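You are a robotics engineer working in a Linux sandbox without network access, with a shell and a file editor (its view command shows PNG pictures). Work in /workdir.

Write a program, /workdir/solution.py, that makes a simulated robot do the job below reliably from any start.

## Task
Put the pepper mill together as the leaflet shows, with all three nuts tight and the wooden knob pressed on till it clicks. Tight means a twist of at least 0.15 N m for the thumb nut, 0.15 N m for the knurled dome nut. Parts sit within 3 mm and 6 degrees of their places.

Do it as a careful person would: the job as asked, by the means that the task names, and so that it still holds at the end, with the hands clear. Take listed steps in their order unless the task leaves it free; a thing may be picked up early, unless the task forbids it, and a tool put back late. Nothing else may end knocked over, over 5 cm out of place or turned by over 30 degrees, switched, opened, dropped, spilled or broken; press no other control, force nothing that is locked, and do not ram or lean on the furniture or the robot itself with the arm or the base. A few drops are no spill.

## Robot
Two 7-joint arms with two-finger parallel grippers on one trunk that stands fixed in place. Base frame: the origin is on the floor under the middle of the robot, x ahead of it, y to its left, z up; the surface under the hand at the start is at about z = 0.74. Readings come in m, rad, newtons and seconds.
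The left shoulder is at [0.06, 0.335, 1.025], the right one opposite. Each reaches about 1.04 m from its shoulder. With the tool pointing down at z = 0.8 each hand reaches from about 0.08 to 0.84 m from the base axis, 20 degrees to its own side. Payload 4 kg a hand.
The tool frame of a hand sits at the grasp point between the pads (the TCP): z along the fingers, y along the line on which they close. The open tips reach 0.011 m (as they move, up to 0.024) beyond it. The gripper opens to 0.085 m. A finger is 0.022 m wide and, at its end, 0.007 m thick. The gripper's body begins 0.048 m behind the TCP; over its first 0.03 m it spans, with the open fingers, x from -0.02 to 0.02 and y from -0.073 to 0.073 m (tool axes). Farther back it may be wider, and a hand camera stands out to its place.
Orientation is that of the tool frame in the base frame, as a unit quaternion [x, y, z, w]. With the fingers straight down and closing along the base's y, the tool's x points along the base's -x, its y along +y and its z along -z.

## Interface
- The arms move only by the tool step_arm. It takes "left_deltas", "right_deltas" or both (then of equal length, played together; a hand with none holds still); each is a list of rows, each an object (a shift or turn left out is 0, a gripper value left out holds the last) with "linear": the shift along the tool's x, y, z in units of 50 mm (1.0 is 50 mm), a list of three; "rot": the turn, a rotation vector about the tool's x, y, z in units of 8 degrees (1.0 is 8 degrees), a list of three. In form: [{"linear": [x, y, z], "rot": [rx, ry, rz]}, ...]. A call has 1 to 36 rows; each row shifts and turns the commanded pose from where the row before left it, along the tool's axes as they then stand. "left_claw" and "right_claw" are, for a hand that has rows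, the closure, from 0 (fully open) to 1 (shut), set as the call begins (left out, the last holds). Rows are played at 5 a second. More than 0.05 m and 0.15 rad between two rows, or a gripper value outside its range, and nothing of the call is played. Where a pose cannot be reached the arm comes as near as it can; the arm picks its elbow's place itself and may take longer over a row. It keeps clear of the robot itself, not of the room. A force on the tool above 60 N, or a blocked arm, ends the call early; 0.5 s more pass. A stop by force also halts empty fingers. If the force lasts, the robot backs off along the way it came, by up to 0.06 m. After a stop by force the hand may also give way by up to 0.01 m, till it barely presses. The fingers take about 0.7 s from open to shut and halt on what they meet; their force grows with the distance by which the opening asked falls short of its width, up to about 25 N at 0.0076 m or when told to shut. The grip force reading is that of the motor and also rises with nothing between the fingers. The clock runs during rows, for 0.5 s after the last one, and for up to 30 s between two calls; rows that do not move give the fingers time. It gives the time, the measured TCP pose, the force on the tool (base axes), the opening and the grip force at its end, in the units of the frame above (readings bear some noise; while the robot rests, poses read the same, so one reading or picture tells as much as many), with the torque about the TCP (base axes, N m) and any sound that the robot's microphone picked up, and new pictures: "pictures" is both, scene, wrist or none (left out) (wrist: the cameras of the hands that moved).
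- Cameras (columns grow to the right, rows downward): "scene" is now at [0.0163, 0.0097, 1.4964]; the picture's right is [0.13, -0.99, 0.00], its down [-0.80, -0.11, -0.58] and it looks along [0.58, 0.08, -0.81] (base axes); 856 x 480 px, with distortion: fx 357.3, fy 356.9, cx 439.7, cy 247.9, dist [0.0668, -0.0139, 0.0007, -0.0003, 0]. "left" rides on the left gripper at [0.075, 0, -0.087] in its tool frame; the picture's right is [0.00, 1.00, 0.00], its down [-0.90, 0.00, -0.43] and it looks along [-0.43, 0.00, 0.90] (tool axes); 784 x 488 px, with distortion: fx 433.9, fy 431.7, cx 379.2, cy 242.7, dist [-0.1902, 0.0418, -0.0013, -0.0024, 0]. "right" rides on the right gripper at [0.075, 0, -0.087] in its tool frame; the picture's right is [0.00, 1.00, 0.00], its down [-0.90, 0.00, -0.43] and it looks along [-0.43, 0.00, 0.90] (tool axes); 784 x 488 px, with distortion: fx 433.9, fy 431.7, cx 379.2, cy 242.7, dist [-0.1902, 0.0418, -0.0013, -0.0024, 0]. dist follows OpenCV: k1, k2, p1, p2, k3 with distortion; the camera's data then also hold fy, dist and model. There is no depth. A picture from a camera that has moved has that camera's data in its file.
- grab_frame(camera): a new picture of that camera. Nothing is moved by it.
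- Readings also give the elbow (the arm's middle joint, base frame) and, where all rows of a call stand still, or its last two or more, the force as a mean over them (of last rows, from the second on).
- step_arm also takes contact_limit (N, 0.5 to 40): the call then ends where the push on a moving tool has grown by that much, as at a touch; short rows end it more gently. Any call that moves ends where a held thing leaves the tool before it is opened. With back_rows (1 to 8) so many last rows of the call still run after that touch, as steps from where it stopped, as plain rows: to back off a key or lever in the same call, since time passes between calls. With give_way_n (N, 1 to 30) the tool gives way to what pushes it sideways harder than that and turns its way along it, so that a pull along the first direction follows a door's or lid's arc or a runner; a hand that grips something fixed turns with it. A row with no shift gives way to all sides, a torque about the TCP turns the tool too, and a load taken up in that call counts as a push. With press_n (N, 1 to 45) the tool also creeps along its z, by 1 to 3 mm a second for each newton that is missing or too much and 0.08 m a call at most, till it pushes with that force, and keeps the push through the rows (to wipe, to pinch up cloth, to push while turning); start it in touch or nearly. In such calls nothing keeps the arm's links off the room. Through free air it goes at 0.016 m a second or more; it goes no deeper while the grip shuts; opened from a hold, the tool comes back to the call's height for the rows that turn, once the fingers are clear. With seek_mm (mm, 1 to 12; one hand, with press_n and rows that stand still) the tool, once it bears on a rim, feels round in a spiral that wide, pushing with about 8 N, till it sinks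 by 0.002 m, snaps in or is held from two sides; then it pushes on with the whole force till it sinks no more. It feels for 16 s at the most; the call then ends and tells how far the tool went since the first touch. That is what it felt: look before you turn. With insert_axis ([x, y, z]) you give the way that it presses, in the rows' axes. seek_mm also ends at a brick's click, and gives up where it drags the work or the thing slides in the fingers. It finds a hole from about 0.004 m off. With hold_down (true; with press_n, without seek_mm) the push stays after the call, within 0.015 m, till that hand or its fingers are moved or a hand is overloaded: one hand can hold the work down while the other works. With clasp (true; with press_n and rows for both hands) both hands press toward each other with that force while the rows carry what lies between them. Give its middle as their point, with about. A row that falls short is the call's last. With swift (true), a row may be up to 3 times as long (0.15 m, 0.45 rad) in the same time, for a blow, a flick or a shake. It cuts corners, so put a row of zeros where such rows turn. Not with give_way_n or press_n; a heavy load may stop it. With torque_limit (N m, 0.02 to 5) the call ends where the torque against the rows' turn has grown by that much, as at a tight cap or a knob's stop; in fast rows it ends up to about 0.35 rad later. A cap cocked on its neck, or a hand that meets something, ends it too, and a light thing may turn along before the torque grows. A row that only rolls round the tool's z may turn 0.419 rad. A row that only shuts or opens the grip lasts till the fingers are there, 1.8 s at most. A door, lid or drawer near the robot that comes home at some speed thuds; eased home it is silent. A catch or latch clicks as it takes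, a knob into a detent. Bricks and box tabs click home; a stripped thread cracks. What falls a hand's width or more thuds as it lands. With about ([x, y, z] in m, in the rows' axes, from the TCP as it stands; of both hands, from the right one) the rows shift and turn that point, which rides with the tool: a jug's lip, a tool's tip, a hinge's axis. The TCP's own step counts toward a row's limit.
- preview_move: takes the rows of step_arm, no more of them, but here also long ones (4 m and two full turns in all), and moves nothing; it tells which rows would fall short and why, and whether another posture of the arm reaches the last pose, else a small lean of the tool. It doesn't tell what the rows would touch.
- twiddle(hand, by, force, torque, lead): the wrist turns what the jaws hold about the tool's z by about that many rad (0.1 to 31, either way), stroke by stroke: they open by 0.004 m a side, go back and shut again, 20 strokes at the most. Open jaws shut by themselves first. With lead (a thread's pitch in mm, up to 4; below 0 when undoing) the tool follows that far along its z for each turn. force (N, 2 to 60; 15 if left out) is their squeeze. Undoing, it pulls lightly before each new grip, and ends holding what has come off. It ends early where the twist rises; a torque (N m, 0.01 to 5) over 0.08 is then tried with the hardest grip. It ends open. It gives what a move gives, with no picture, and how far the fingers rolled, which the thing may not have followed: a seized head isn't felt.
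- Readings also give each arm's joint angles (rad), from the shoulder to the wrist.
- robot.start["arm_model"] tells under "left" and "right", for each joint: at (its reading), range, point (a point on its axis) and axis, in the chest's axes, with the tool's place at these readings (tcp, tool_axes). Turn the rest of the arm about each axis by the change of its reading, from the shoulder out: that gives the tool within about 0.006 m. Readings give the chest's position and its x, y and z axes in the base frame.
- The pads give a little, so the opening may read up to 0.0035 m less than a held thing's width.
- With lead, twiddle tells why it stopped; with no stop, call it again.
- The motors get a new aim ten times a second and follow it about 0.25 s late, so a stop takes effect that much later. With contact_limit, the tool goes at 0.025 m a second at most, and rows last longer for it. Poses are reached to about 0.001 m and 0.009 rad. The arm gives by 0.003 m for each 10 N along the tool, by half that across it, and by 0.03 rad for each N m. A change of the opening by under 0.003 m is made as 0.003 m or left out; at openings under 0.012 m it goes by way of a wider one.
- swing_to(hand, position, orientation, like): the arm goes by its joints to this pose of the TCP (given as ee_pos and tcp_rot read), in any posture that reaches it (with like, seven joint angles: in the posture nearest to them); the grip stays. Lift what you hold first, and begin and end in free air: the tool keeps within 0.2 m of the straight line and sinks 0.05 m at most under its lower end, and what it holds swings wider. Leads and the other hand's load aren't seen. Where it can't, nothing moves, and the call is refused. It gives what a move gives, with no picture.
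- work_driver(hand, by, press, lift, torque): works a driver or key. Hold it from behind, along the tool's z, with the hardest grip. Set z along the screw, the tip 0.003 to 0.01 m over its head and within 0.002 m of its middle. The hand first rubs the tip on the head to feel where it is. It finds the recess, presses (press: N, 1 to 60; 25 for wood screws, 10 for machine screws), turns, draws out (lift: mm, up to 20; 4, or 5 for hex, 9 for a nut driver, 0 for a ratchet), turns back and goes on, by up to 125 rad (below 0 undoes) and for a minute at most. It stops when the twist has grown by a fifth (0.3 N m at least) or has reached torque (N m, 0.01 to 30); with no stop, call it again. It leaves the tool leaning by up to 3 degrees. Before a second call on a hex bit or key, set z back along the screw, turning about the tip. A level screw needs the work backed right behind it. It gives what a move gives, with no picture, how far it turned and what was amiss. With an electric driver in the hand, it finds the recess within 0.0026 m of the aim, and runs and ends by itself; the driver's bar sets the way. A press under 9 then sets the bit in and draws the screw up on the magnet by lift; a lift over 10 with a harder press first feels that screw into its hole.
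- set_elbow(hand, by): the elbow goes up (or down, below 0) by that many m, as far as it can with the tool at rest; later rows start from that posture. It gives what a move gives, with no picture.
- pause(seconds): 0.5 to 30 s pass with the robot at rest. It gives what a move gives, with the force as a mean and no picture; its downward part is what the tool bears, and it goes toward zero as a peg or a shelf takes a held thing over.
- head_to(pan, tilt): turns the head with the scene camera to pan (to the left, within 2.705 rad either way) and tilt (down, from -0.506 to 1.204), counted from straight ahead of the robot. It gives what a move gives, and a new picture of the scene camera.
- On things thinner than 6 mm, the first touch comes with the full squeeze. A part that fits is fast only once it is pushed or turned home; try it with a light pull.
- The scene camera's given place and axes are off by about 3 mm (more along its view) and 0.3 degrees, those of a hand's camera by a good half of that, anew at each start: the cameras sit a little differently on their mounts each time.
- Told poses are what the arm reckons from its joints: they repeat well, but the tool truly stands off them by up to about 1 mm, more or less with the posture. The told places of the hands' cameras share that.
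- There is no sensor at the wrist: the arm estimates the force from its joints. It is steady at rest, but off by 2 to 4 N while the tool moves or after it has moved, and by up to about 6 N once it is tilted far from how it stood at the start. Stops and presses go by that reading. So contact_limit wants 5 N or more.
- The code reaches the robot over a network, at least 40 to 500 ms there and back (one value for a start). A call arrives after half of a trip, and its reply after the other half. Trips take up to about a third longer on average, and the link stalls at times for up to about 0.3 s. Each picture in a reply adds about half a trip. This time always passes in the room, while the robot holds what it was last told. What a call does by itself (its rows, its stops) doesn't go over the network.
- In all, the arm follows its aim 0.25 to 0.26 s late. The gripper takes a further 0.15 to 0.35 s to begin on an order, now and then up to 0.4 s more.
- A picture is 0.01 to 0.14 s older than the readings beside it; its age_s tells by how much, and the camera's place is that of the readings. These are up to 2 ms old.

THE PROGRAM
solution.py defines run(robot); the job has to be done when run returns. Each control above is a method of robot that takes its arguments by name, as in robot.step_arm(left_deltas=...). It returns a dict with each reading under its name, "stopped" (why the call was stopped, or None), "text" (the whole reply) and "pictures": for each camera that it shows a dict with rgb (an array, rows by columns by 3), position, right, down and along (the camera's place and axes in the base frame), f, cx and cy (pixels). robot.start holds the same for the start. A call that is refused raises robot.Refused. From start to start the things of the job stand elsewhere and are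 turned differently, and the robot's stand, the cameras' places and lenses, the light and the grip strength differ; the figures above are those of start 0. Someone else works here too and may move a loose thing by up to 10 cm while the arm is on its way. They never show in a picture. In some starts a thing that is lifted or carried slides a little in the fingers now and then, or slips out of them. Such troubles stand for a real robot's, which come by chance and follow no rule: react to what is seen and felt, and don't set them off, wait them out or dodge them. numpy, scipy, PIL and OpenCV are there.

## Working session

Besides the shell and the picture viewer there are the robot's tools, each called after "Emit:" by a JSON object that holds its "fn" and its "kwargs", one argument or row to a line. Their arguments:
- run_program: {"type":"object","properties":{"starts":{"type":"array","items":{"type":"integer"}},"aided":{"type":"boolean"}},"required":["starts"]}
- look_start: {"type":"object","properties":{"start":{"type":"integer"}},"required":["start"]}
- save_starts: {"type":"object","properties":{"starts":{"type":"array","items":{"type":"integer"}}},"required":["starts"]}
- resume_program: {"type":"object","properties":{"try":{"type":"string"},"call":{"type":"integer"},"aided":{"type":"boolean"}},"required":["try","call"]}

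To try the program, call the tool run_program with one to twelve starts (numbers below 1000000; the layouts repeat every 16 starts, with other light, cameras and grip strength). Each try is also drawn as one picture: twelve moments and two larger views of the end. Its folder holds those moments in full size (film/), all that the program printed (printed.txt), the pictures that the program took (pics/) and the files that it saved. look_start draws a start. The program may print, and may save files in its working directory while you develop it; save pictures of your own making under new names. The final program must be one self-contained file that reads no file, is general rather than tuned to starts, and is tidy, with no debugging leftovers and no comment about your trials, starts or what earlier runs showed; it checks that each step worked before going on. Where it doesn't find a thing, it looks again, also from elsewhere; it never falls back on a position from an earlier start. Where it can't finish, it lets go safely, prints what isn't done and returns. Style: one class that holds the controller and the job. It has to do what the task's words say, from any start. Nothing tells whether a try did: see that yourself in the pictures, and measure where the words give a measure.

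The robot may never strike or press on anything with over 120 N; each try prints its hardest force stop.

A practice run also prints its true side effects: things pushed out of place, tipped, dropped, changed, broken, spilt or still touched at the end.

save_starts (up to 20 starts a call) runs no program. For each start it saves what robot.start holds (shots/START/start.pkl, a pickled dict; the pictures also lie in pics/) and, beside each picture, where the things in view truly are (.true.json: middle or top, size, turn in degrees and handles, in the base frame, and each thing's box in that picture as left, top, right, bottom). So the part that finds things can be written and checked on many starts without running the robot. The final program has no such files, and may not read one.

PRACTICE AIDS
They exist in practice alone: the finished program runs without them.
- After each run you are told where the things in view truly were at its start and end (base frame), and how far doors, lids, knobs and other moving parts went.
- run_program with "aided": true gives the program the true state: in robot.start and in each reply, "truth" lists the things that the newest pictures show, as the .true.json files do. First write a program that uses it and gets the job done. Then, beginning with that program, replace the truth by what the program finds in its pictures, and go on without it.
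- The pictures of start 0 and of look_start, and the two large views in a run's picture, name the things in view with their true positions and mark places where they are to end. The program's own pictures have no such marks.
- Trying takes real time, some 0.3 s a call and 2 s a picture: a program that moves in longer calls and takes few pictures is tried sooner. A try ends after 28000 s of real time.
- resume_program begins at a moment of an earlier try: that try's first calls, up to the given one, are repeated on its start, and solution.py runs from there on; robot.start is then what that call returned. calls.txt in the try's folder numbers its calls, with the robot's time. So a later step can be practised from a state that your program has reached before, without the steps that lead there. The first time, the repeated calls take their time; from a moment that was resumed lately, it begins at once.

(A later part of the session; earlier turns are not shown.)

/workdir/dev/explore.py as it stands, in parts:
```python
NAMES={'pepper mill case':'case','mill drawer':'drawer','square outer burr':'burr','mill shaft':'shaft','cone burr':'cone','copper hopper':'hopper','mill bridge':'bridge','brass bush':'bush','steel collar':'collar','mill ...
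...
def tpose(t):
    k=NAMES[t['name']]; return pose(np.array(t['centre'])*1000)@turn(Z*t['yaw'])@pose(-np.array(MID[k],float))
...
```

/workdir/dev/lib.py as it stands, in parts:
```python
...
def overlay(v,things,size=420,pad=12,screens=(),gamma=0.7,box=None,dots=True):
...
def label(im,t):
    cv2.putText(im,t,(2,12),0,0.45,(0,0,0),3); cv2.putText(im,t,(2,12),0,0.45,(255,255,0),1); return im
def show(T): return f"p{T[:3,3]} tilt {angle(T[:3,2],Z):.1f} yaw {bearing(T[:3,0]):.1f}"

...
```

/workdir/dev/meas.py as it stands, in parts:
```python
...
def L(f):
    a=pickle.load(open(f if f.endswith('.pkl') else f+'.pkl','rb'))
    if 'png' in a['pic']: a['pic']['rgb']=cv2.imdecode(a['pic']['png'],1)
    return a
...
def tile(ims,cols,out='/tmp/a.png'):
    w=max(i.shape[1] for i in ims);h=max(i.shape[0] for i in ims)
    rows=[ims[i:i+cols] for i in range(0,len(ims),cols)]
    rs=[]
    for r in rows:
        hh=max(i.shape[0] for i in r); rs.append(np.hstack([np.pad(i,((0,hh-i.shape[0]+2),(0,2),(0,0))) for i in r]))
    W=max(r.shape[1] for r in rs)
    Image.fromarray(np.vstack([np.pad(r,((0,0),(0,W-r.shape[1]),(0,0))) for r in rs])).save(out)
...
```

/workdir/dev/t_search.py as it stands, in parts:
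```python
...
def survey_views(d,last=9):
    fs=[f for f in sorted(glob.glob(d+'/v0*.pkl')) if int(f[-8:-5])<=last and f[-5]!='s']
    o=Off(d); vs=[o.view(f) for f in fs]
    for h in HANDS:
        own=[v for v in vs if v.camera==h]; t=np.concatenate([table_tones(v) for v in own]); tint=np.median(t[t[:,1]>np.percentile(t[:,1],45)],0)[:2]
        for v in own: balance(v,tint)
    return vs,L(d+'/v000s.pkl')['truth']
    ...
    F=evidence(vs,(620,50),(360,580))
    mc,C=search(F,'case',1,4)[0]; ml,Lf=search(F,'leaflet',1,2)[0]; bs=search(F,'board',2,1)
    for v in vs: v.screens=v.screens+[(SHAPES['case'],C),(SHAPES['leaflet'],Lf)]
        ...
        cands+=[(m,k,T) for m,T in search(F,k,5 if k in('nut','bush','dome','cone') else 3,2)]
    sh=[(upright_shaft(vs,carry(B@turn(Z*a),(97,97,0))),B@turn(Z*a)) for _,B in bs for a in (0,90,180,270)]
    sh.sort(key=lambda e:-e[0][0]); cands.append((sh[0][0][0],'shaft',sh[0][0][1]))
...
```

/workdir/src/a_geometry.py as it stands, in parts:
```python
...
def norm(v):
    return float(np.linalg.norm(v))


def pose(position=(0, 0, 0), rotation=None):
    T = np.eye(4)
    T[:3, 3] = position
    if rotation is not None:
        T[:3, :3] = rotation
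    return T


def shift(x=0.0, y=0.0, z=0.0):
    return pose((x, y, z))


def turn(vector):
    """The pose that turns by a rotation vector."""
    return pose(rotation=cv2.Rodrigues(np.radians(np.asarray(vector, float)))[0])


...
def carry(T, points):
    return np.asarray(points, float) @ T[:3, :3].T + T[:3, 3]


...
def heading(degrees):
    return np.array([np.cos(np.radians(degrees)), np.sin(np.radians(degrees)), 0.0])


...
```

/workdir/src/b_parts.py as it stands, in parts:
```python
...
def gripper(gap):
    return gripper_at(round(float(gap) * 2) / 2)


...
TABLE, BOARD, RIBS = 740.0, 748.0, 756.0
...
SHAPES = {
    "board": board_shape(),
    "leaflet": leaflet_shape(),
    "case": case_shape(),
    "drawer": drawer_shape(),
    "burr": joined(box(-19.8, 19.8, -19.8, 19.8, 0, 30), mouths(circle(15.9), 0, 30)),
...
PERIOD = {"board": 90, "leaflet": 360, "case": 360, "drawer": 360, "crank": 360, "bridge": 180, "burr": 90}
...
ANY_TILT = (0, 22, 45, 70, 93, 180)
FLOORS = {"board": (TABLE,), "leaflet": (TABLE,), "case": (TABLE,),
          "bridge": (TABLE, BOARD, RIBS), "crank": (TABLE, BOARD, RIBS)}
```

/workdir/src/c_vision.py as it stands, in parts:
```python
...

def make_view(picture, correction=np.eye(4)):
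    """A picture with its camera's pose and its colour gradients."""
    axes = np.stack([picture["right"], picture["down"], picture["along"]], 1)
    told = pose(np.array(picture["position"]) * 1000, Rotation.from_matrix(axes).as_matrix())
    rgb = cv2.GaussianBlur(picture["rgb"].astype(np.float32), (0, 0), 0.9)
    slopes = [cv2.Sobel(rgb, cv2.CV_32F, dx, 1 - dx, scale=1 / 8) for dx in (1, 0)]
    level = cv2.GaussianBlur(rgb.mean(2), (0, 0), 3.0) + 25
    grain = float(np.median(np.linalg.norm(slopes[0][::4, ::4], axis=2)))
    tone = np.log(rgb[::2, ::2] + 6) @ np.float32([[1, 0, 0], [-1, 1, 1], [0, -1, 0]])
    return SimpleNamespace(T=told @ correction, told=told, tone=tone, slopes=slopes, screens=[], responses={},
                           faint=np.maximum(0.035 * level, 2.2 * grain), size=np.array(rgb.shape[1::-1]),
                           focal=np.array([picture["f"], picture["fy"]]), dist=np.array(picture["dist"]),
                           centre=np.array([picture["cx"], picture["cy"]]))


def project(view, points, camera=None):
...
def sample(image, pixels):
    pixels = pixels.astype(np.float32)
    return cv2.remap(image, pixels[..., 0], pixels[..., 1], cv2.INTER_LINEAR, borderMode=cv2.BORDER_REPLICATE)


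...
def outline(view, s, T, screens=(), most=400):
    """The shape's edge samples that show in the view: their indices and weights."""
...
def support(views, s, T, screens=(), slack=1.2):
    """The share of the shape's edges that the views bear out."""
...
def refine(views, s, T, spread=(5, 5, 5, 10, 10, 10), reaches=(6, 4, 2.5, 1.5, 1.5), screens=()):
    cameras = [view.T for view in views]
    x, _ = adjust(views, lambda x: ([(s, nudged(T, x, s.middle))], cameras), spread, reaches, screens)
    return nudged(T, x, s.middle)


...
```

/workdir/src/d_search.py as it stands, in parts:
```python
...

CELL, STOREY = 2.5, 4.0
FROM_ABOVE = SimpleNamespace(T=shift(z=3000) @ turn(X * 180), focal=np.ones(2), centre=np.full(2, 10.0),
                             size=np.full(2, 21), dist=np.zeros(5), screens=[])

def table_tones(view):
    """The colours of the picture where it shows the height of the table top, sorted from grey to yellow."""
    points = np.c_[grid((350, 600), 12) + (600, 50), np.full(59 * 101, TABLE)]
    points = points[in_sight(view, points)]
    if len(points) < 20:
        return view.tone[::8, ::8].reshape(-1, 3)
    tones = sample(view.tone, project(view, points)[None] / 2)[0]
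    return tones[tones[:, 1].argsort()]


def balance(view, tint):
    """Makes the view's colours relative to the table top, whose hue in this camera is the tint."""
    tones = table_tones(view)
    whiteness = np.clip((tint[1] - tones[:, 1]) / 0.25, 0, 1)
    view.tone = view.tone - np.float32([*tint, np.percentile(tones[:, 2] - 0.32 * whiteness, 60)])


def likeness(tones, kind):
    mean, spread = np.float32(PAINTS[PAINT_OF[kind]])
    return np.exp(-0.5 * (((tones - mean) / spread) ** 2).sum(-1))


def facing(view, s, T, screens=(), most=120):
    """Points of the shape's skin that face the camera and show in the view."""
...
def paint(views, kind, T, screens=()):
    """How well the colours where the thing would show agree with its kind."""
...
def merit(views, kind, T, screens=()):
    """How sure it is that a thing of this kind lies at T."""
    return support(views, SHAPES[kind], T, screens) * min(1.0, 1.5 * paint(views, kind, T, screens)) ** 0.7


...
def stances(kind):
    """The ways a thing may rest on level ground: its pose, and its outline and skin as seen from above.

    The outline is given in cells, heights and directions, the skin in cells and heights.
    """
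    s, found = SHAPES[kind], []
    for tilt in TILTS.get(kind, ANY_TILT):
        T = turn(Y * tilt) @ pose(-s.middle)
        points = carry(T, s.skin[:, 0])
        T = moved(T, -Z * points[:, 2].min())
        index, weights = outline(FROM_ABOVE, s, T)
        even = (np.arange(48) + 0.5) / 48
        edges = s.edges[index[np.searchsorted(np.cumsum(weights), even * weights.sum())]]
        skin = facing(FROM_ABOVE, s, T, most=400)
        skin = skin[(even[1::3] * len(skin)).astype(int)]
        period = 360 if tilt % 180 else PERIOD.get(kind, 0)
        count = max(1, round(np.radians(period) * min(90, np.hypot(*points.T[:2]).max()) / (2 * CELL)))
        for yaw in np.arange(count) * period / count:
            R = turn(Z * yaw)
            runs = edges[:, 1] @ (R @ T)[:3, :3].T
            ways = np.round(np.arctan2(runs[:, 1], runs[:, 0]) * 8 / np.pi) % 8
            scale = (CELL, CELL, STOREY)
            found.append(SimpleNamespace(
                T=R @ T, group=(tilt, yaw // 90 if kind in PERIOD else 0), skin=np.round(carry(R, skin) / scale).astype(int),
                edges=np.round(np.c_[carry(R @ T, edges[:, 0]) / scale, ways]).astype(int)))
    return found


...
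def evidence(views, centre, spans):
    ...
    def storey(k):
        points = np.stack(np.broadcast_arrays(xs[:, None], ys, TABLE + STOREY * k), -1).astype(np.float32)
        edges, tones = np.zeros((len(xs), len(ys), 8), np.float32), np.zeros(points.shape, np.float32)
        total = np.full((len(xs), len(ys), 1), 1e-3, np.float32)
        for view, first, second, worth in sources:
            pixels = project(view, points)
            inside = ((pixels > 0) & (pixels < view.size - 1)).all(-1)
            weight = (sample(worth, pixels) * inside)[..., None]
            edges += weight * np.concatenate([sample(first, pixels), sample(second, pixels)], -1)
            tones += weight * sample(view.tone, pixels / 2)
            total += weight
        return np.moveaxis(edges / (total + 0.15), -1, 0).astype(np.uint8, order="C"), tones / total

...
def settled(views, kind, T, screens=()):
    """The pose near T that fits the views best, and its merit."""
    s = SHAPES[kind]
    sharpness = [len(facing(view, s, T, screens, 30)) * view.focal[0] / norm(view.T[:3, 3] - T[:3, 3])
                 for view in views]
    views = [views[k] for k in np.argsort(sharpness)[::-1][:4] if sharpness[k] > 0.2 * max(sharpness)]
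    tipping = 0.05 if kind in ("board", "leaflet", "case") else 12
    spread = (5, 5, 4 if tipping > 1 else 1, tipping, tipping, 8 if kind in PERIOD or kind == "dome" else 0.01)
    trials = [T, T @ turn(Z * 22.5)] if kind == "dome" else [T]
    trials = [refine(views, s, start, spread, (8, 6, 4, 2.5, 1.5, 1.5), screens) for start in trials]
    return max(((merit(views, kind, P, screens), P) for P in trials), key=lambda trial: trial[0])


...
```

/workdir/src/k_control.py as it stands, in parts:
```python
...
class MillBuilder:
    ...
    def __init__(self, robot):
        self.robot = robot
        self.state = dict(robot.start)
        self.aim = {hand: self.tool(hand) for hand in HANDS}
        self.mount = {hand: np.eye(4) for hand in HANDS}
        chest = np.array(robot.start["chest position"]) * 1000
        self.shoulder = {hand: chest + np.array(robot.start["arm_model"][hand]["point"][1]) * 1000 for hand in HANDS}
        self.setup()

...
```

```bash
cd /workdir; cat > /tmp/x.py <<'E'
from t_search import *
ims=[]
for s in (19,20,21,22,24,31,2,7):
    vs,tr=survey_views(f'../runs/009_start{s}')
    t=[t for t in tr if NAMES.get(t['name'])=='dome'][0]; T=tpose(t)
    m,P=settled(vs,'dome',T); use=sorted([v for v in vs if len(facing(v,SHAPES['dome'],P))>20],key=lambda v:norm(v.T[:3,3]-P[:3,3]))[:2]
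    print(s,t['centre'],round(m,2),round(support(use,SHAPES['dome'],P),2),round(paint(use,'dome',P),2),show(P),len(use))
    for v in use:
        ims+=[label(overlay(v,[(SHAPES['dome'],P)],210,dots=d),str(s)) for d in (False,True)]
tile(ims,8)
E
dev/py /tmp/x.py
```

```text
19 [0.587, -0.113, 0.749] 0.43 0.43 0.66 p[ 586.87 -112.56  739.41] tilt 4.6 yaw -135.7 2
20 [0.497, -0.3, 0.757] 0.41 0.43 0.63 p[ 498.44 -298.89  746.72] tilt 4.1 yaw -102.3 2
21 [0.648, -0.103, 0.749] 0.25 0.49 0.56 p[648.19 -99.65 738.01] tilt 16.9 yaw -160.0 2
22 [0.519, -0.173, 0.749] 0.39 0.44 0.57 p[ 518.06 -173.29  739.49] tilt 2.0 yaw -114.4 2
24 [0.446, -0.228, 0.749] 0.45 0.52 0.63 p[ 446.66 -228.52  738.75] tilt 4.4 yaw 166.2 2
31 [0.639, -0.379, 0.754] 0.46 0.52 0.54 p[ 637.39 -375.68  745.68] tilt 21.2 yaw -132.8 2
2 [0.615, -0.418, 0.757] 0.46 0.47 0.64 p[ 614.84 -417.25  748.66] tilt 6.8 yaw 114.6 2
7 [0.539, -0.368, 0.757] 0.34 0.4 0.52 p[ 538.2  -368.67  747.11] tilt 3.7 yaw 45.5 2
```

View /tmp/a.png

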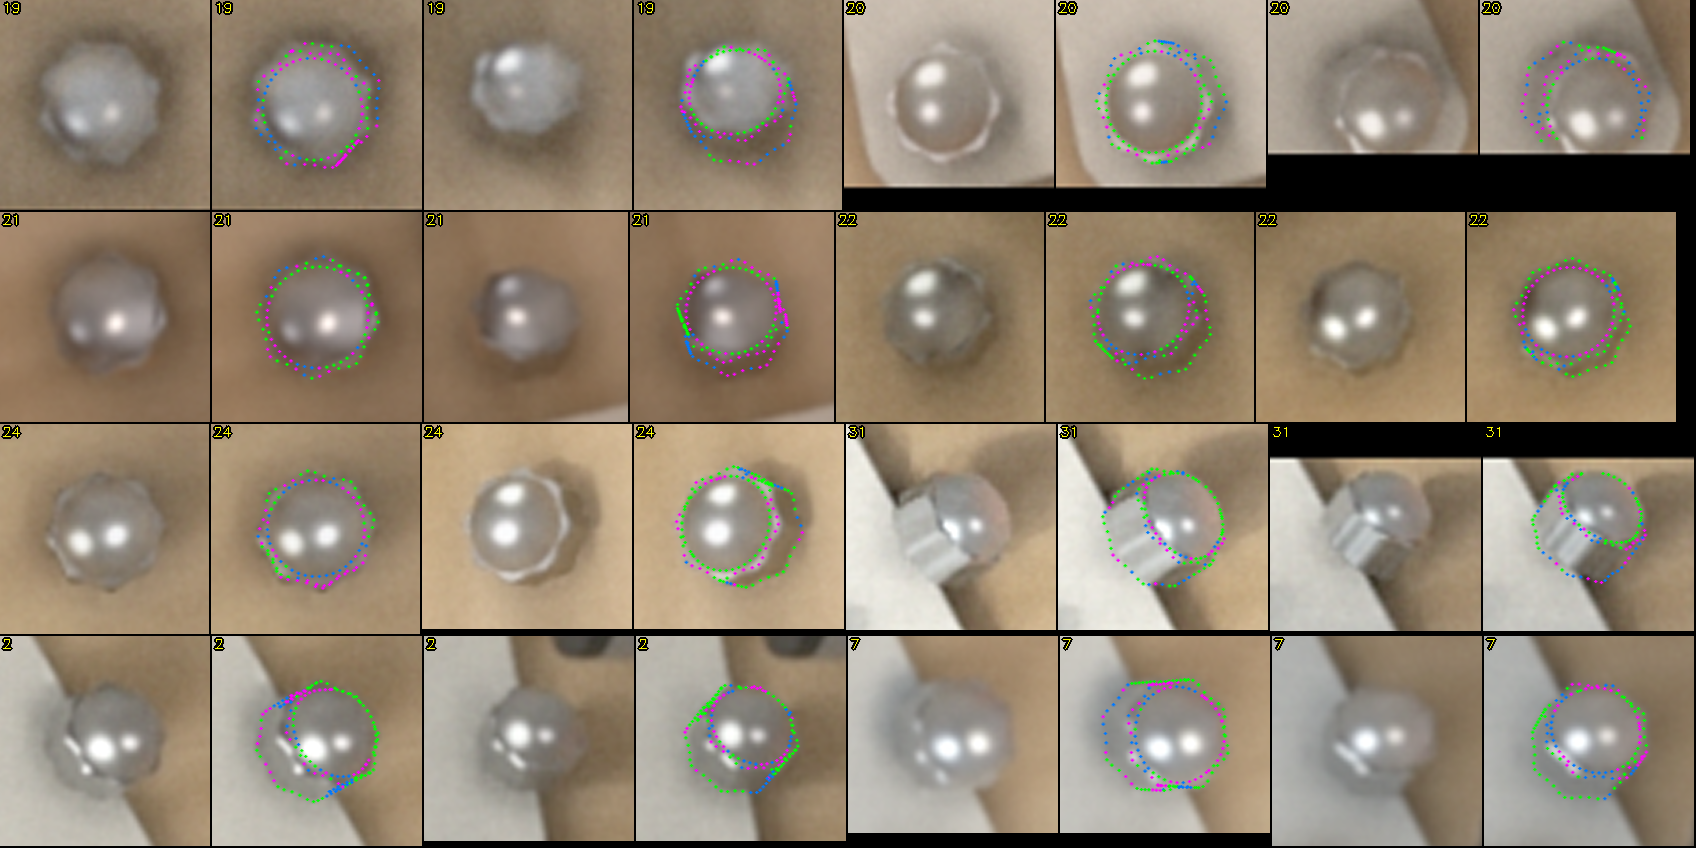

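```bash
cd /workdir; python3 - <<'E'
p='src/c_vision.py'; s=open(p).read()
s=s.replace('''    tone = np.log(rgb[::2, ::2] + 6) @ np.float32([[1, 0, 0], [-1, 1, 1], [0, -1, 0]])
''','''    tone = np.log(rgb[::2, ::2] + 6) @ np.float32([[1, 0, 0], [-1, 1, 1], [0, -1, 0]])
    tone = np.dstack([tone, glints(tone[..., 2], picture["f"] / max(150, told[2, 3] - TABLE) / 2)])
''')
s=s.replace('''def make_view(picture''','''def glints(brightness, scale):
    """How strongly a small bright spot stands out near each pixel; scale is in pixels a mm."""
    sides = [np.round(7 * scale * heading(a)[:2]).astype(int) for a in (0, 45, 90, 135)]
    around = np.max([np.roll(brightness, side, (0, 1)) + np.roll(brightness, -side, (0, 1)) for side in sides], 0)
    return cv2.dilate(brightness - around / 2, cv2.getStructuringElement(cv2.MORPH_ELLIPSE, (int(22 * scale) | 1,) * 2))


def make_view(picture''')
s=s.replace('"""A picture with its camera\'s pose and its colour gradients."""','"""A picture with its camera\'s pose, its colour gradients and, at half size, its tones and glints."""')
open(p,'w').write(s)
p='src/d_search.py'; s=open(p).read()
s=s.replace("view.tone[::8, ::8].reshape(-1, 3)","view.tone[::8, ::8].reshape(-1, 4)")
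s=s.replace("0.32 * whiteness, 60)])","0.32 * whiteness, 60), 0])")
s=s.replace('''    return np.exp(-0.5 * (((tones - mean) / spread) ** 2).sum(-1))
''','''    colour = np.exp(-0.5 * (((tones[..., :3] - mean) / spread) ** 2).sum(-1))
    return colour * np.clip(tones[..., 3] / 0.25, 0.3, 1) ** 2 if kind == "dome" else colour
''')
s=s.replace("np.zeros((len(xs), len(ys), 8), np.float32), np.zeros(points.shape, np.float32)\n        total = np.full((len(xs), len(ys), 1), 1e-3, np.float32)","(np.zeros((len(xs), len(ys), depth), np.float32) for depth in (8, 4))\n        total = np.full((len(xs), len(ys), 1), 1e-3, np.float32)")
s=s.replace('''        index, weights = outline(FROM_ABOVE, s, T)
''','''        index, weights = outline(FROM_ABOVE, s, T)
        weights *= carry(T, s.edges[index, 0])[:, 2] < 140
''')
s=s.replace('''        skin = skin[(even''','''        skin = skin[skin[:, 2] < 140]
        skin = skin[(even''')
s=s.replace('''        period = 360 if tilt % 180 else PERIOD.get(kind, 0)
        count = max(1, round(np.radians(period) * min(90, np.hypot(*points.T[:2]).max()) / (2 * CELL)))
        for yaw in np.arange(count) * period / count:
''','''        first, span = YAWS.get(kind, (0, 360 if tilt % 180 else PERIOD.get(kind, 0)))
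        count = max(1, round(np.radians(span) * np.hypot(*points.T[:2]).max() / (2 * CELL)))
        for yaw in first + np.arange(count) * span / count:
''')
s=s.replace('''    tipping = 0.05 if kind in ("board", "leaflet", "case") else 12
    spread = (5, 5, 4 if tipping > 1 else 1, tipping, tipping, 8 if kind in PERIOD or kind == "dome" else 0.01)
    trials = [T, T @ turn(Z * 22.5)] if kind == "dome" else [T]
    trials = [refine(views, s, start, spread, (8, 6, 4, 2.5, 1.5, 1.5), screens) for start in trials]
    return max(((merit(views, kind, P, screens), P) for P in trials), key=lambda trial: trial[0])
''','''    spin = 8 if kind in PERIOD or kind == "dome" else 0.01
    trials = []
    for start in [T, T @ turn(Z * 22.5)] if kind == "dome" else [T]:
        if abs(T[2, 2]) > 0.999:
            P = refine(views, s, start, (5, 5, 2, 0.05, 0.05, spin), WIDE, screens)
            trials.append((merit(views, kind, P, screens), P))
        if kind not in YAWS and kind != "board":
            P = refine(views, s, start, (5, 5, 4, 12, 12, spin), WIDE, screens)
            trials.append((0.9 * merit(views, kind, P, screens), P))
    score, P = max(trials, key=lambda trial: trial[0])
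    if kind == "drawer":
        score *= 0.6 + 0.4 * min(1.0, 2 * paint(views, "nut", P @ shift(0, -15, 10)))
    return score, P
''')
s=s.replace('CELL, STOREY = 2.5, 4.0\n','CELL, STOREY = 2.5, 4.0\nWIDE = (8, 6, 4, 2.5, 1.5, 1.5)\n')
open(p,'w').write(s)
p='src/b_parts.py'; s=open(p).read()
s=s.replace('''FLOORS = {''','''
# The things that face the robot: their least yaw, and the span from there.
YAWS = {"case": (-150, 120), "leaflet": (-110, 40)}
FLOORS = {''')
open(p,'w').write(s)
p='dev/t_search.py'; s=open(p).read()
s=s.replace("'case',1,4","'case',1,2").replace("(97,97,0)","(90,86,0)")
open(p,'w').write(s)
E
export OMP_NUM_THREADS=1 OPENBLAS_NUM_THREADS=1
dev/py t_search.py 17 19 20 21 22 24 9 11 > /tmp/o1 2>&1 & dev/py t_search.py 26 28 29 31 2 7 12 14 > /tmp/o2 2>&1; wait; cat /tmp/o1 /tmp/o2
```

```text
start 17 leaf 0.59 [753. -80.] -88 boards 0.72 0.54 holder [91. 85. 10.] 2nd 0.06 37s
   case 0.39 | knob 0.85 | bridge 0.64 | crank 0.60 | collar 0.57 | nut 0.55(8) | bush 0.54 | shaft 0.53 | nut 0.53 | burr 0.50 | hopper 0.48 | dome 0.41 | drawer 0.36 | cone 0.24 WRONG[ 657 -339] T85/0
start 19 leaf 0.74 [729.  29.] -89 boards 0.73 0.58 holder [90. 85.  9.] 2nd 0.05 43s
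   case 0.47 | nut 0.70 | crank 0.64 | bridge 0.60 | hopper 0.58 | nut 0.57 | shaft 0.55 | knob 0.54 | collar 0.53 | bush 0.52 | dome 0.47 WRONG[ 662 -330] T73/0 | burr 0.46 | drawer 0.33 | cone 0.33
start 20 leaf 0.76 [751.  79.] -92 boards 0.75 0.53 holder [90. 86. 10.] 2nd 0.06 41s
   case 0.40 | nut 0.74 | bridge 0.71 | crank 0.68 | knob 0.62 | bush 0.60 | collar 0.57 | nut 0.51 | shaft 0.47 | dome 0.44 WRONG[ 664 -224] T82/0 | hopper 0.42 | burr 0.31 | drawer 0.26
start 21 leaf 0.66 [791.  21.] -86 boards 0.70 0.52 holder [89. 84. 10.] 2nd 0.06 38s
   case 0.41 | bush 0.78 | nut 0.71 | crank 0.71 | bridge 0.64(7) | cone 0.60 | hopper 0.60 | nut 0.57 | knob 0.55 | collar 0.55 | burr 0.47 | shaft 0.45 | dome 0.40 WRONG[ 710 -220] T87/0 | drawer 0.27
start 22 leaf 0.70 [803. -46.] -95 boards 0.81 0.54 holder [91. 84. 10.] 2nd 0.12 32s
   case 0.51 | nut 0.81 | bridge 0.79 | knob 0.77 | nut 0.75 | bush 0.75 | crank 0.74 | cone 0.71 | collar 0.68 | shaft 0.47 | burr 0.46 | dome 0.41 WRONG[ 712 -386] T100/0 | hopper 0.40 | drawer 0.26
start 24 leaf 0.78 [851.  19.] -85 boards 0.73 0.61 holder [91. 85. 10.] 2nd 0.07 34s
   case 0.47 | cone 0.80 | knob 0.75 | bush 0.74 | nut 0.71 | hopper 0.70 | bridge 0.65 | collar 0.64 | shaft 0.61 | crank 0.58 | nut 0.55 | drawer 0.37 | dome 0.32 WRONG[ 766 -208] T107/0
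start 9 leaf 0.68 [801.  23.] -83 boards 0.60 0.44 holder [89. 83.  9.] 2nd 0.14 26s
   case 0.51 | knob 0.84 | bridge 0.77 | crank 0.69 | bush 0.66 | nut 0.65 | hopper 0.62 | collar 0.61 | shaft 0.47 | cone 0.42 WRONG[ 705 -297] T82/0 | burr 0.36 | dome 0.34 WRONG[ 713 -329] T78/24 | drawer 0.17 WRONG[671 452] YAW177 | nut 0.09 WRONG[597 459] T67/0
start 11 leaf 0.39 [789.  81.] -91 boards 0.61 0.52 holder [90. 85. 11.] 2nd 0.16 26s
   case 0.41 | cone 0.73 | nut 0.57 | bridge 0.57(9) | hopper 0.56 | crank 0.52(8) | bush 0.50 | shaft 0.48 | collar 0.46(9) | nut 0.46 | knob 0.39 | dome 0.38 | drawer 0.24 | burr 0.10 WRONG[ 664 -356] YAW18 T92/0
start 26 leaf 0.66 [787. 107.] -89 boards 0.62 0.60 holder [90. 86. 11.] 2nd 0.09 36s
   case 0.44 | knob 0.69 | bridge 0.62 | nut 0.62 | crank 0.58 | cone 0.57 | burr 0.57(8) | collar 0.56 | bush 0.53(11) | dome 0.51(7) | nut 0.46 | shaft 0.46 | hopper 0.39 | drawer 0.24(8)
start 28 leaf 0.70 [727.  36.] -91 boards 0.72 0.71 holder [91. 84. 12.] 2nd 0.08 40s
   case 0.53 | nut 0.81 | cone 0.59 | bridge 0.58 | knob 0.58 | collar 0.55 | crank 0.55 | burr 0.54 | bush 0.52 | hopper 0.42 | shaft 0.42 | dome 0.33 WRONG[ 664 -335] T65/35 | drawer 0.29 | nut 0.22 T0/50
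start 29 leaf 0.64 [738.   7.] -85 boards 0.75 0.66 holder [92. 86. 11.] 2nd 0.06 47s
   case 0.41 | knob 0.85 | nut 0.79 | bush 0.79 | crank 0.64 | collar 0.63 | hopper 0.61 | nut 0.60 | cone 0.59 | burr 0.59 | bridge 0.57 | shaft 0.46 | dome 0.37 WRONG[ 660 -325] T92/0 | drawer 0.34
start 31 leaf 0.68 [788.  67.] -93 boards 0.73 0.66 holder [90. 86. 11.] 2nd 0.09 36s
   case 0.35 | knob 0.76 | nut 0.69 | bush 0.66 | collar 0.66 | crank 0.60 | bridge 0.59 | shaft 0.56 | nut 0.55 | hopper 0.51 | burr 0.50 | cone 0.34 WRONG[515 413] T104/0 | dome 0.33 WRONG[ 714 -208] T106/28 | drawer 0.21(7)
start 2 leaf 0.82 [762.  15.] -93 boards 0.79 0.65 holder [90. 87. 10.] 2nd 0.03 30s
   case 0.47 | knob 0.82 | bridge 0.74 | nut 0.73 | crank 0.69 | nut 0.69 | bush 0.67 | cone 0.65 | collar 0.61 | shaft 0.49 | hopper 0.47 | dome 0.43 | burr 0.31 | drawer 0.13
start 7 leaf 0.67 [757.  37.] -92 boards 0.76 0.58 holder [91. 86. 11.] 2nd 0.04 31s
   case 0.42 | bridge 0.75 | nut 0.73 | nut 0.71 | bush 0.71 | crank 0.70 | cone 0.65 | hopper 0.62 | knob 0.54 | collar 0.53 | shaft 0.52 | burr 0.41 | dome 0.34 | drawer 0.11
start 12 leaf 0.66 [725.  34.] -90 boards 0.73 0.67 holder [90. 86. 11.] 2nd 0.08 28s
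   case 0.53 | nut 0.82 | bridge 0.70 | bush 0.66 | crank 0.64 | knob 0.63 | burr 0.62 | shaft 0.54 | dome 0.47 WRONG[ 663 -333] T73/35 | collar 0.47(6) T27/0 | cone 0.42 | hopper 0.41 | nut 0.38 WRONG[ 638 -419] T113/50 | drawer 0.35
start 14 leaf 0.74 [760. 132.] -90 boards 0.80 0.56 holder [89. 88.  9.] 2nd 0.03 31s
   case 0.39 | knob 0.90 | nut 0.77 | bridge 0.76 | cone 0.72 | crank 0.71 | nut 0.67 | collar 0.56 | shaft 0.54 | dome 0.48 WRONG[ 645 -231] T77/0 | hopper 0.42 | burr 0.37 | bush 0.37 | drawer 0.11 WRONG[568 551] YAW179
```

```bash
cd /workdir; cat > /tmp/x.py <<'E'
from t_search import *
ims=[]
for s in (2,7,14,31):
    vs,tr=survey_views(glob.glob(f'../runs/00[59]_start{s}')[0],6 if s==14 else 9)
    k='drawer';t=[t for t in tr if NAMES.get(t['name'])==k][0]; T=tpose(t)
    m,P=settled(vs,k,T); use=sorted([v for v in vs if len(facing(v,SHAPES[k],P))>20],key=lambda v:norm(v.T[:3,3]-P[:3,3]))[:2]
    print(s,t['centre'],t['tilt'],round(m,2),round(support(use,SHAPES[k],P),2),round(paint(use,k,P),2),show(P),len(use))
    for v in use:
        ims+=[label(overlay(v,[(SHAPES[k],P)],420),str(s))]
    t=[t for t in tr if NAMES.get(t['name'])=='dome'][0]; T=tpose(t); rb=[t for t in tr if 'ribbed' in t['name']][0]; c=np.array(rb['centre'])*1000
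    for P in (T,pose(c+(-25,-32,0))):
        print([round(float(np.median(sample(v.tone,project(v,p)[None]/2)[0,:,3])),2) for v in vs for p in [facing(v,SHAPES['dome'],P)] if len(p)>20],end=' ')
    print()
tile(ims,4)
E
dev/py /tmp/x.py
```

```text
2 [0.523, 0.461, 0.763] 6 0.14 0.6 0.2 p[514.45 500.46 742.66] tilt 5.5 yaw -169.8 2
[0.67, 0.74, 0.6] [0.02, 0.02, 0.02] 
7 [0.452, 0.414, 0.763] 4 0.11 0.6 0.2 p[489.81 390.06 744.63] tilt 6.3 yaw 55.3 2
[0.46, 0.56, 0.45] [0.01, 0.01, 0.01, 0.01] 
14 [0.568, 0.533, 0.764] 6 0.22 0.58 0.29 p[565.01 484.66 752.82] tilt 7.3 yaw -1.6 2
[0.65, 0.74, 0.7, 0.86] [0.02, 0.01, 0.01] 
31 [0.527, 0.474, 0.765] 0 0.2 0.54 0.21 p[571.41 471.98 743.41] tilt 0.0 yaw 87.0 2
[0.5, 0.42, 0.42] [0.02, 0.02, 0.02, 0.01, 0.01] 
```

View /tmp/a.png

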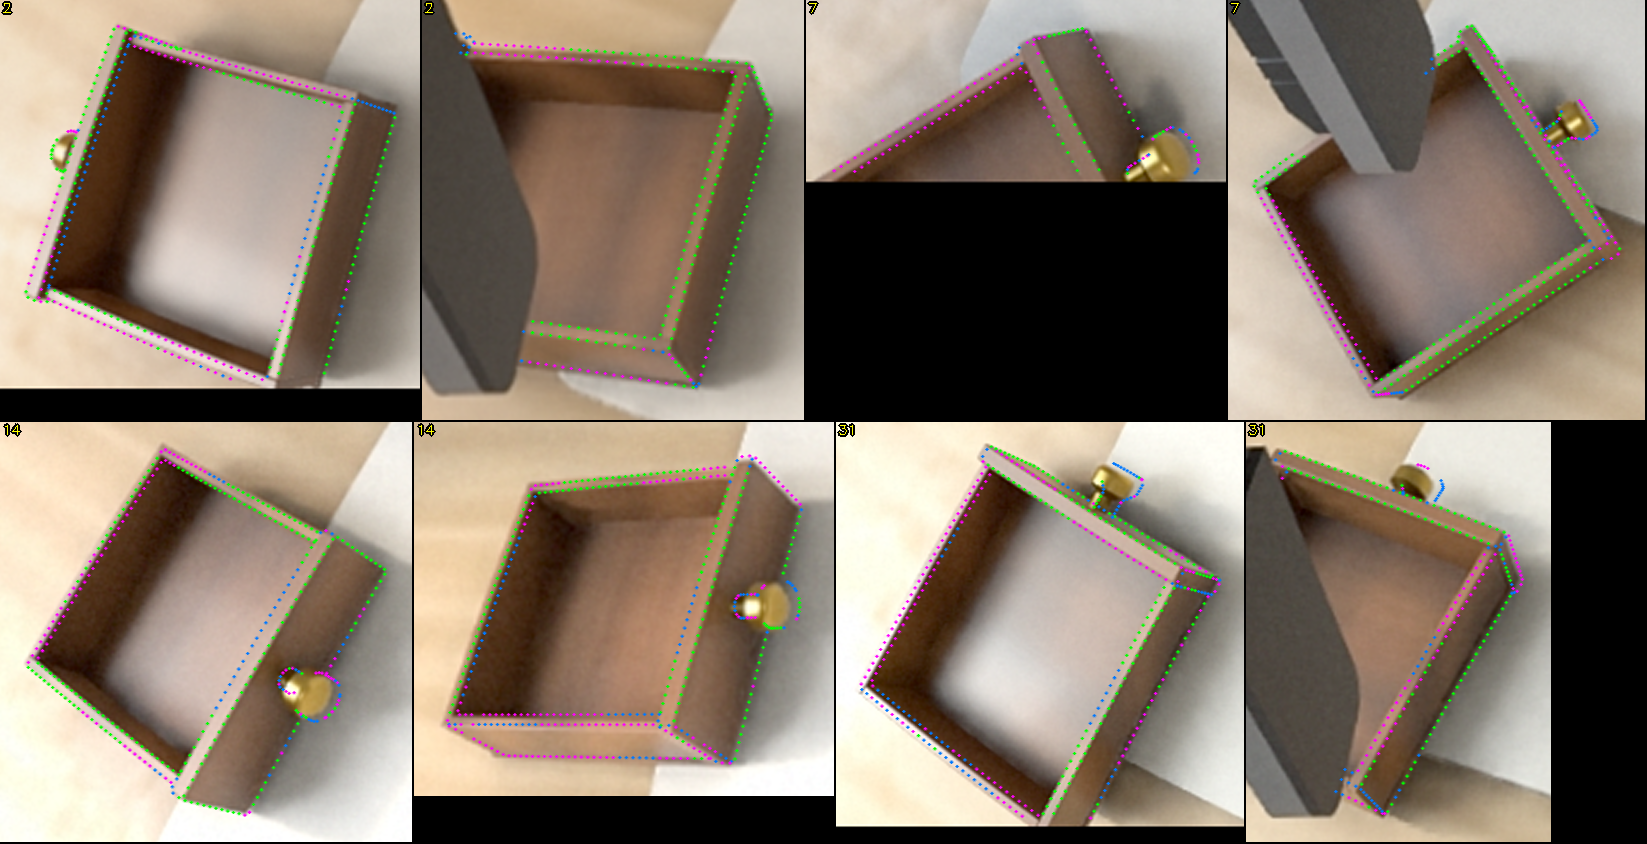

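```bash
cd /workdir; for r in 007 008; do echo $r; grep 'twiddle\|truth.*\(case\|nut\)' runs/${r}_start0/log.txt | cut -c1-290 | tail -22; done; grep -h 'moment' runs/008_start0/printed.txt | head -3
```

```text
007
   # truth  nut [ 50.6   1.7 134.5] -15.0 0 [0.868, 0.882]
25 t=346.7 w=256 twiddle tw<nut<main {'hand': 'right', 'by': 6.3, 'force': 15, 'torque': 0.25, 'lead': 1.0} r:[558.6, 42.4, 893.8] F[-1.9, -0.5, -0.7] g35.6/0.1 q67=[1.276, -1.929]  stops so far: 1 fingers rolled: 6.301 strokes: 3
   # truth  case [ 0.5  7.2 66.8] -82.0 0 [0.74, 0.875]
   # truth  nut [ 50.5   1.7 133.5] -16.0 0 [0.867, 0.881]
27 t=419.2 w=434 twiddle tw<nut<main {'hand': 'right', 'by': 31, 'force': 15, 'torque': 0.25, 'lead': 1.0} r:[558.8, 41.5, 891.6] F[-1.6, -0.6, -0.6] g35.6/0.1 q67=[1.312, -2.894]  stops so far: 1 fingers rolled: 16.755 strokes: 6
   # truth  case [ 1.5  7.1 66.8] -81.0 0 [0.74, 0.875]
   # truth  nut [ 51.5   1.5 130.5] 104.0 0 [0.864, 0.878]
29 t=472.7 w=566 twiddle tw<nut<main {'hand': 'right', 'by': 31, 'force': 15, 'torque': 0.25, 'lead': 1.0} r:[559.3, 41.6, 890.2] F[-1.0, -1.1, -0.1] g35.6/0.0 q67=[1.293, -2.026] STOP the twist at the wrist rose to the torque asked for stops so far: 1 fingers rolled: 8.831 strokes: 5 stop
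   # truth  case [ 1.5  7.1 66.8] -81.0 0 [0.74, 0.875]
   # truth  nut [ 51.7   2.5 129.5] -66.0 0 [0.863, 0.877]
31 t=485.3 w=601 twiddle tw<nut<main {'hand': 'right', 'by': 31, 'force': 15, 'torque': 0.25, 'lead': 1.0} r:[559.3, 41.5, 890.4] F[-1.3, -0.3, -0.5] g35.6/0.1 q67=[1.302, -2.058] STOP the twist at the wrist rose to the torque asked for stops so far: 1 fingers rolled: 0.035 strokes: 2 stop
   # truth  case [ 1.5  7.1 66.8] -81.0 0 [0.74, 0.875]
   # truth  nut [ 51.7   2.5 129.5] -68.0 0 [0.863, 0.877]
   # truth nut1 case [ 1.5  7.1 66.8] -81.0 0 [0.74, 0.875]
   # truth nut1 drawer [  1.5 -12.   24.7] -82.0 0 [0.748, 0.782]
   # truth nut1 burr [ 1.7  1.9 72.8] -81.0 0 [0.798, 0.828]
   # truth nut1 shaft [  1.9   1.8 104.8] -171.0 0 [0.79, 0.899]
   # truth nut1 cone [ 1.7  0.9 84.8] 113.0 0 [0.804, 0.846]
   # truth nut1 hopper [ 0.7  1.  94.8] -142.0 0 [0.815, 0.855]
   # truth nut1 bridge [  3.    1.6 118.8] -81.0 0 [0.855, 0.863]
   # truth nut1 bush [108.4 -26.6   7.1] 118.0 0 [0.74, 0.757]
   # truth nut1 nut [ 51.7   2.5 129.5] -68.0 0 [0.863, 0.877]
008
   # truth nut2 hopper [-2.3  0.4 93.9] -142.0 0 [0.815, 0.855]
   # truth nut2 bridge [ -0.2   1.1 117.9] -81.0 0 [0.855, 0.863]
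   # truth nut2 bush [108.1 -26.7   7. ] 118.0 0 [0.74, 0.757]
   # truth nut2 nut [ 49.3   1.  128.9] -67.0 0 [0.863, 0.877]
   # truth nut2 nut [-50.7   1.3 128.8] 32.0 0 [0.863, 0.877]
   # truth bush case [ 0.  11.7 66.7] -80.0 0 [0.74, 0.875]
   # truth bush nut [ 49.8   6.4 129.8] -64.0 0 [0.863, 0.877]
   # truth bush nut [-49.8   6.9 129.7] 34.0 0 [0.863, 0.877]
   # truth collar case [ 0.2 10.4 66.1] -80.0 0 [0.74, 0.875]
   # truth collar nut [ 50.    4.1 129. ] -64.0 0 [0.863, 0.877]
   # truth collar nut [-49.6   6.7 129.2] 34.0 0 [0.863, 0.877]
   # truth crank case [ 0.2  7.5 65.9] -80.0 0 [0.74, 0.875]
   # truth crank nut [ 50.1   1.5 128.9] -64.0 0 [0.863, 0.877]
   # truth crank nut [-49.6   3.9 129. ] 34.0 0 [0.863, 0.877]
154 t=823.3 w=1374 twiddle tw<dome<main {'hand': 'right', 'by': 3, 'force': 15, 'lead': 1.0} r:[550.5, 91.4, 917.7] F[-1.0, 0.1, 0.5] g0.0/14.4 q67=[1.682, 0.602] STOP the jaws are shut, and hold nothing stops so far: 3, the hardest at 68 N fingers rolled: 0.0 strokes: 0 stopped: the jaws 
   # truth  case [ 0.   6.3 66.9] -80.0 0 [0.74, 0.875]
   # truth  nut [ 49.8   1.2 130.1] -64.0 0 [0.863, 0.877]
   # truth  nut [-49.9   1.3 129.8] 34.0 0 [0.863, 0.877]
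156 t=826.2 w=1384 twiddle tw<dome<main {'hand': 'right', 'by': 6.3, 'force': 15, 'lead': 1.0} r:[550.5, 91.4, 917.7] F[-1.1, 0.1, 0.3] g0.0/15.1 q67=[1.682, 0.602] STOP the jaws are shut, and hold nothing stops so far: 3, the hardest at 68 N fingers rolled: 0.0 strokes: 0 stopped: the jaw
   # truth  case [ 0.   6.3 66.9] -80.0 0 [0.74, 0.875]
   # truth  nut [ 49.8   1.2 130.1] -64.0 0 [0.863, 0.877]
   # truth  nut [-49.9   1.3 129.8] 34.0 0 [0.863, 0.877]
```

```bash
cd /workdir; cat > /tmp/x.py <<'E'
from lib import *
a=L('../runs/009_start7/v169r.pkl')['st']
for k,v in a.items():
    if k!='arm_model': print(repr(k),str(v)[:150])
print(len(gripper(30).skin)); 
print(a['arm_model']['left']['range'])
E
dev/py /tmp/x.py; grep -ih 'sound\|thud\|click' runs/*/log.txt runs/*/calls.txt runs/*/printed.txt | cut -c1-420 | head -8
```

```text
'stopped' None
'time' 456.4
'left_ee_pos' [0.5813, 0.0159, 0.9166]
'left_tcp_rot' [0.727, -0.687, -0.002, 0.014]
'left_force' [1.2, -0.5, -0.2]
'left_moment' [0.16, 0.23, -0.14]
'left_finger_gap' 0.0356
'left_gripper_force' 0.0
'left_joint angles' [0.405, 0.846, -0.286, 1.011, 0.194, 1.318, 0.867]
'left_elbow' [0.351, 0.212, 1.3048]
'right_ee_pos' [0.6292, -0.0659, 0.909]
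'right_tcp_rot' [0.758, -0.418, -0.441, -0.238]
'right_force' [1.0, -2.7, 3.5]
'right_moment' [0.35, 0.5, 0.14]
'right_finger_gap' 0.0059
'right_gripper_force' 22.0
'right_joint angles' [-0.049, 1.37, -0.579, 0.442, -0.401, 1.806, -1.236]
'right_elbow' [0.471, -0.356, 1.1119]
'chest position' [0.0001, -0.0, 1.0247]
'chest axes' [[1.0, 0.0, 0.0001], [0.0, 1.0, 0.0001], [-0.0001, -0.0001, 1.0]]
'head pan, tilt' [0.098, 0.953]
"left joints allow a turn about the tool's z of" [2.967, -3.84]
"right joints allow a turn about the tool's z of" [1.92, -4.538]
'taken' 
'left_mean force' [1.35, -0.33, -0.15]
'right_mean force' [0.86, -2.79, 3.65]
'stopped in row 13 (left hand)' the force on the tool changed by as much as was asked; the commanded pose now lies on the row's line, as far along as the tool got
'stopped in row 19 (right hand)' the force on the tool changed by as much as was asked; the commanded pose now lies on the row's line, as far along as the tool got
'stopped in row 7 (right hand)' the force on the tool changed by as much as was asked; the commanded pose now lies on the row's line, as far along as the tool got
'stopped in row 24 (right hand)' the force on the tool changed by as much as was asked; the commanded pose now lies on the row's line, as far along as the tool got
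'stopped in row 23 (right hand)' the force on the tool changed by as much as was asked; the commanded pose now lies on the row's line, as far along as the tool got
'stopped in row 14 (right hand)' the force on the tool changed by as much as was asked; the commanded pose now lies on the row's line, as far along as the tool got
'right hand out of reach, approached as far as the arm can' row 22 (row 22: joint 6 at its end (1 is at the shoulder); short by 0.004 m and 0.087 rad)
'fingers rolled' 5.009
'strokes' 4
6798
[[-3.05433, 3.05433], [-2.19911, 2.19911], [-3.05433, 3.05433], [0.03491, 2.53073], [-3.05433, 3.05433], [-2.04204, 2.04204], [-3.05433, 3.05433]]
206 t=280.4 w=677 step_arm knob<main {'right_deltas': 6, 'press_n': 30} r:[577.5, -51.4, 836.6] F[0.4, -1.2, 1.3] g29.3/32.8 q67=[1.056, 0.948]  heard: thud
205 t=523.1 w=1206 step_arm release<knob<main {'right_deltas': 6} r:[622.9, -51.2, 974.3] F[-0.3, 0.5, -1.5] g41.7/0.0 q67=[1.73, 1.264]  heard: thud
```

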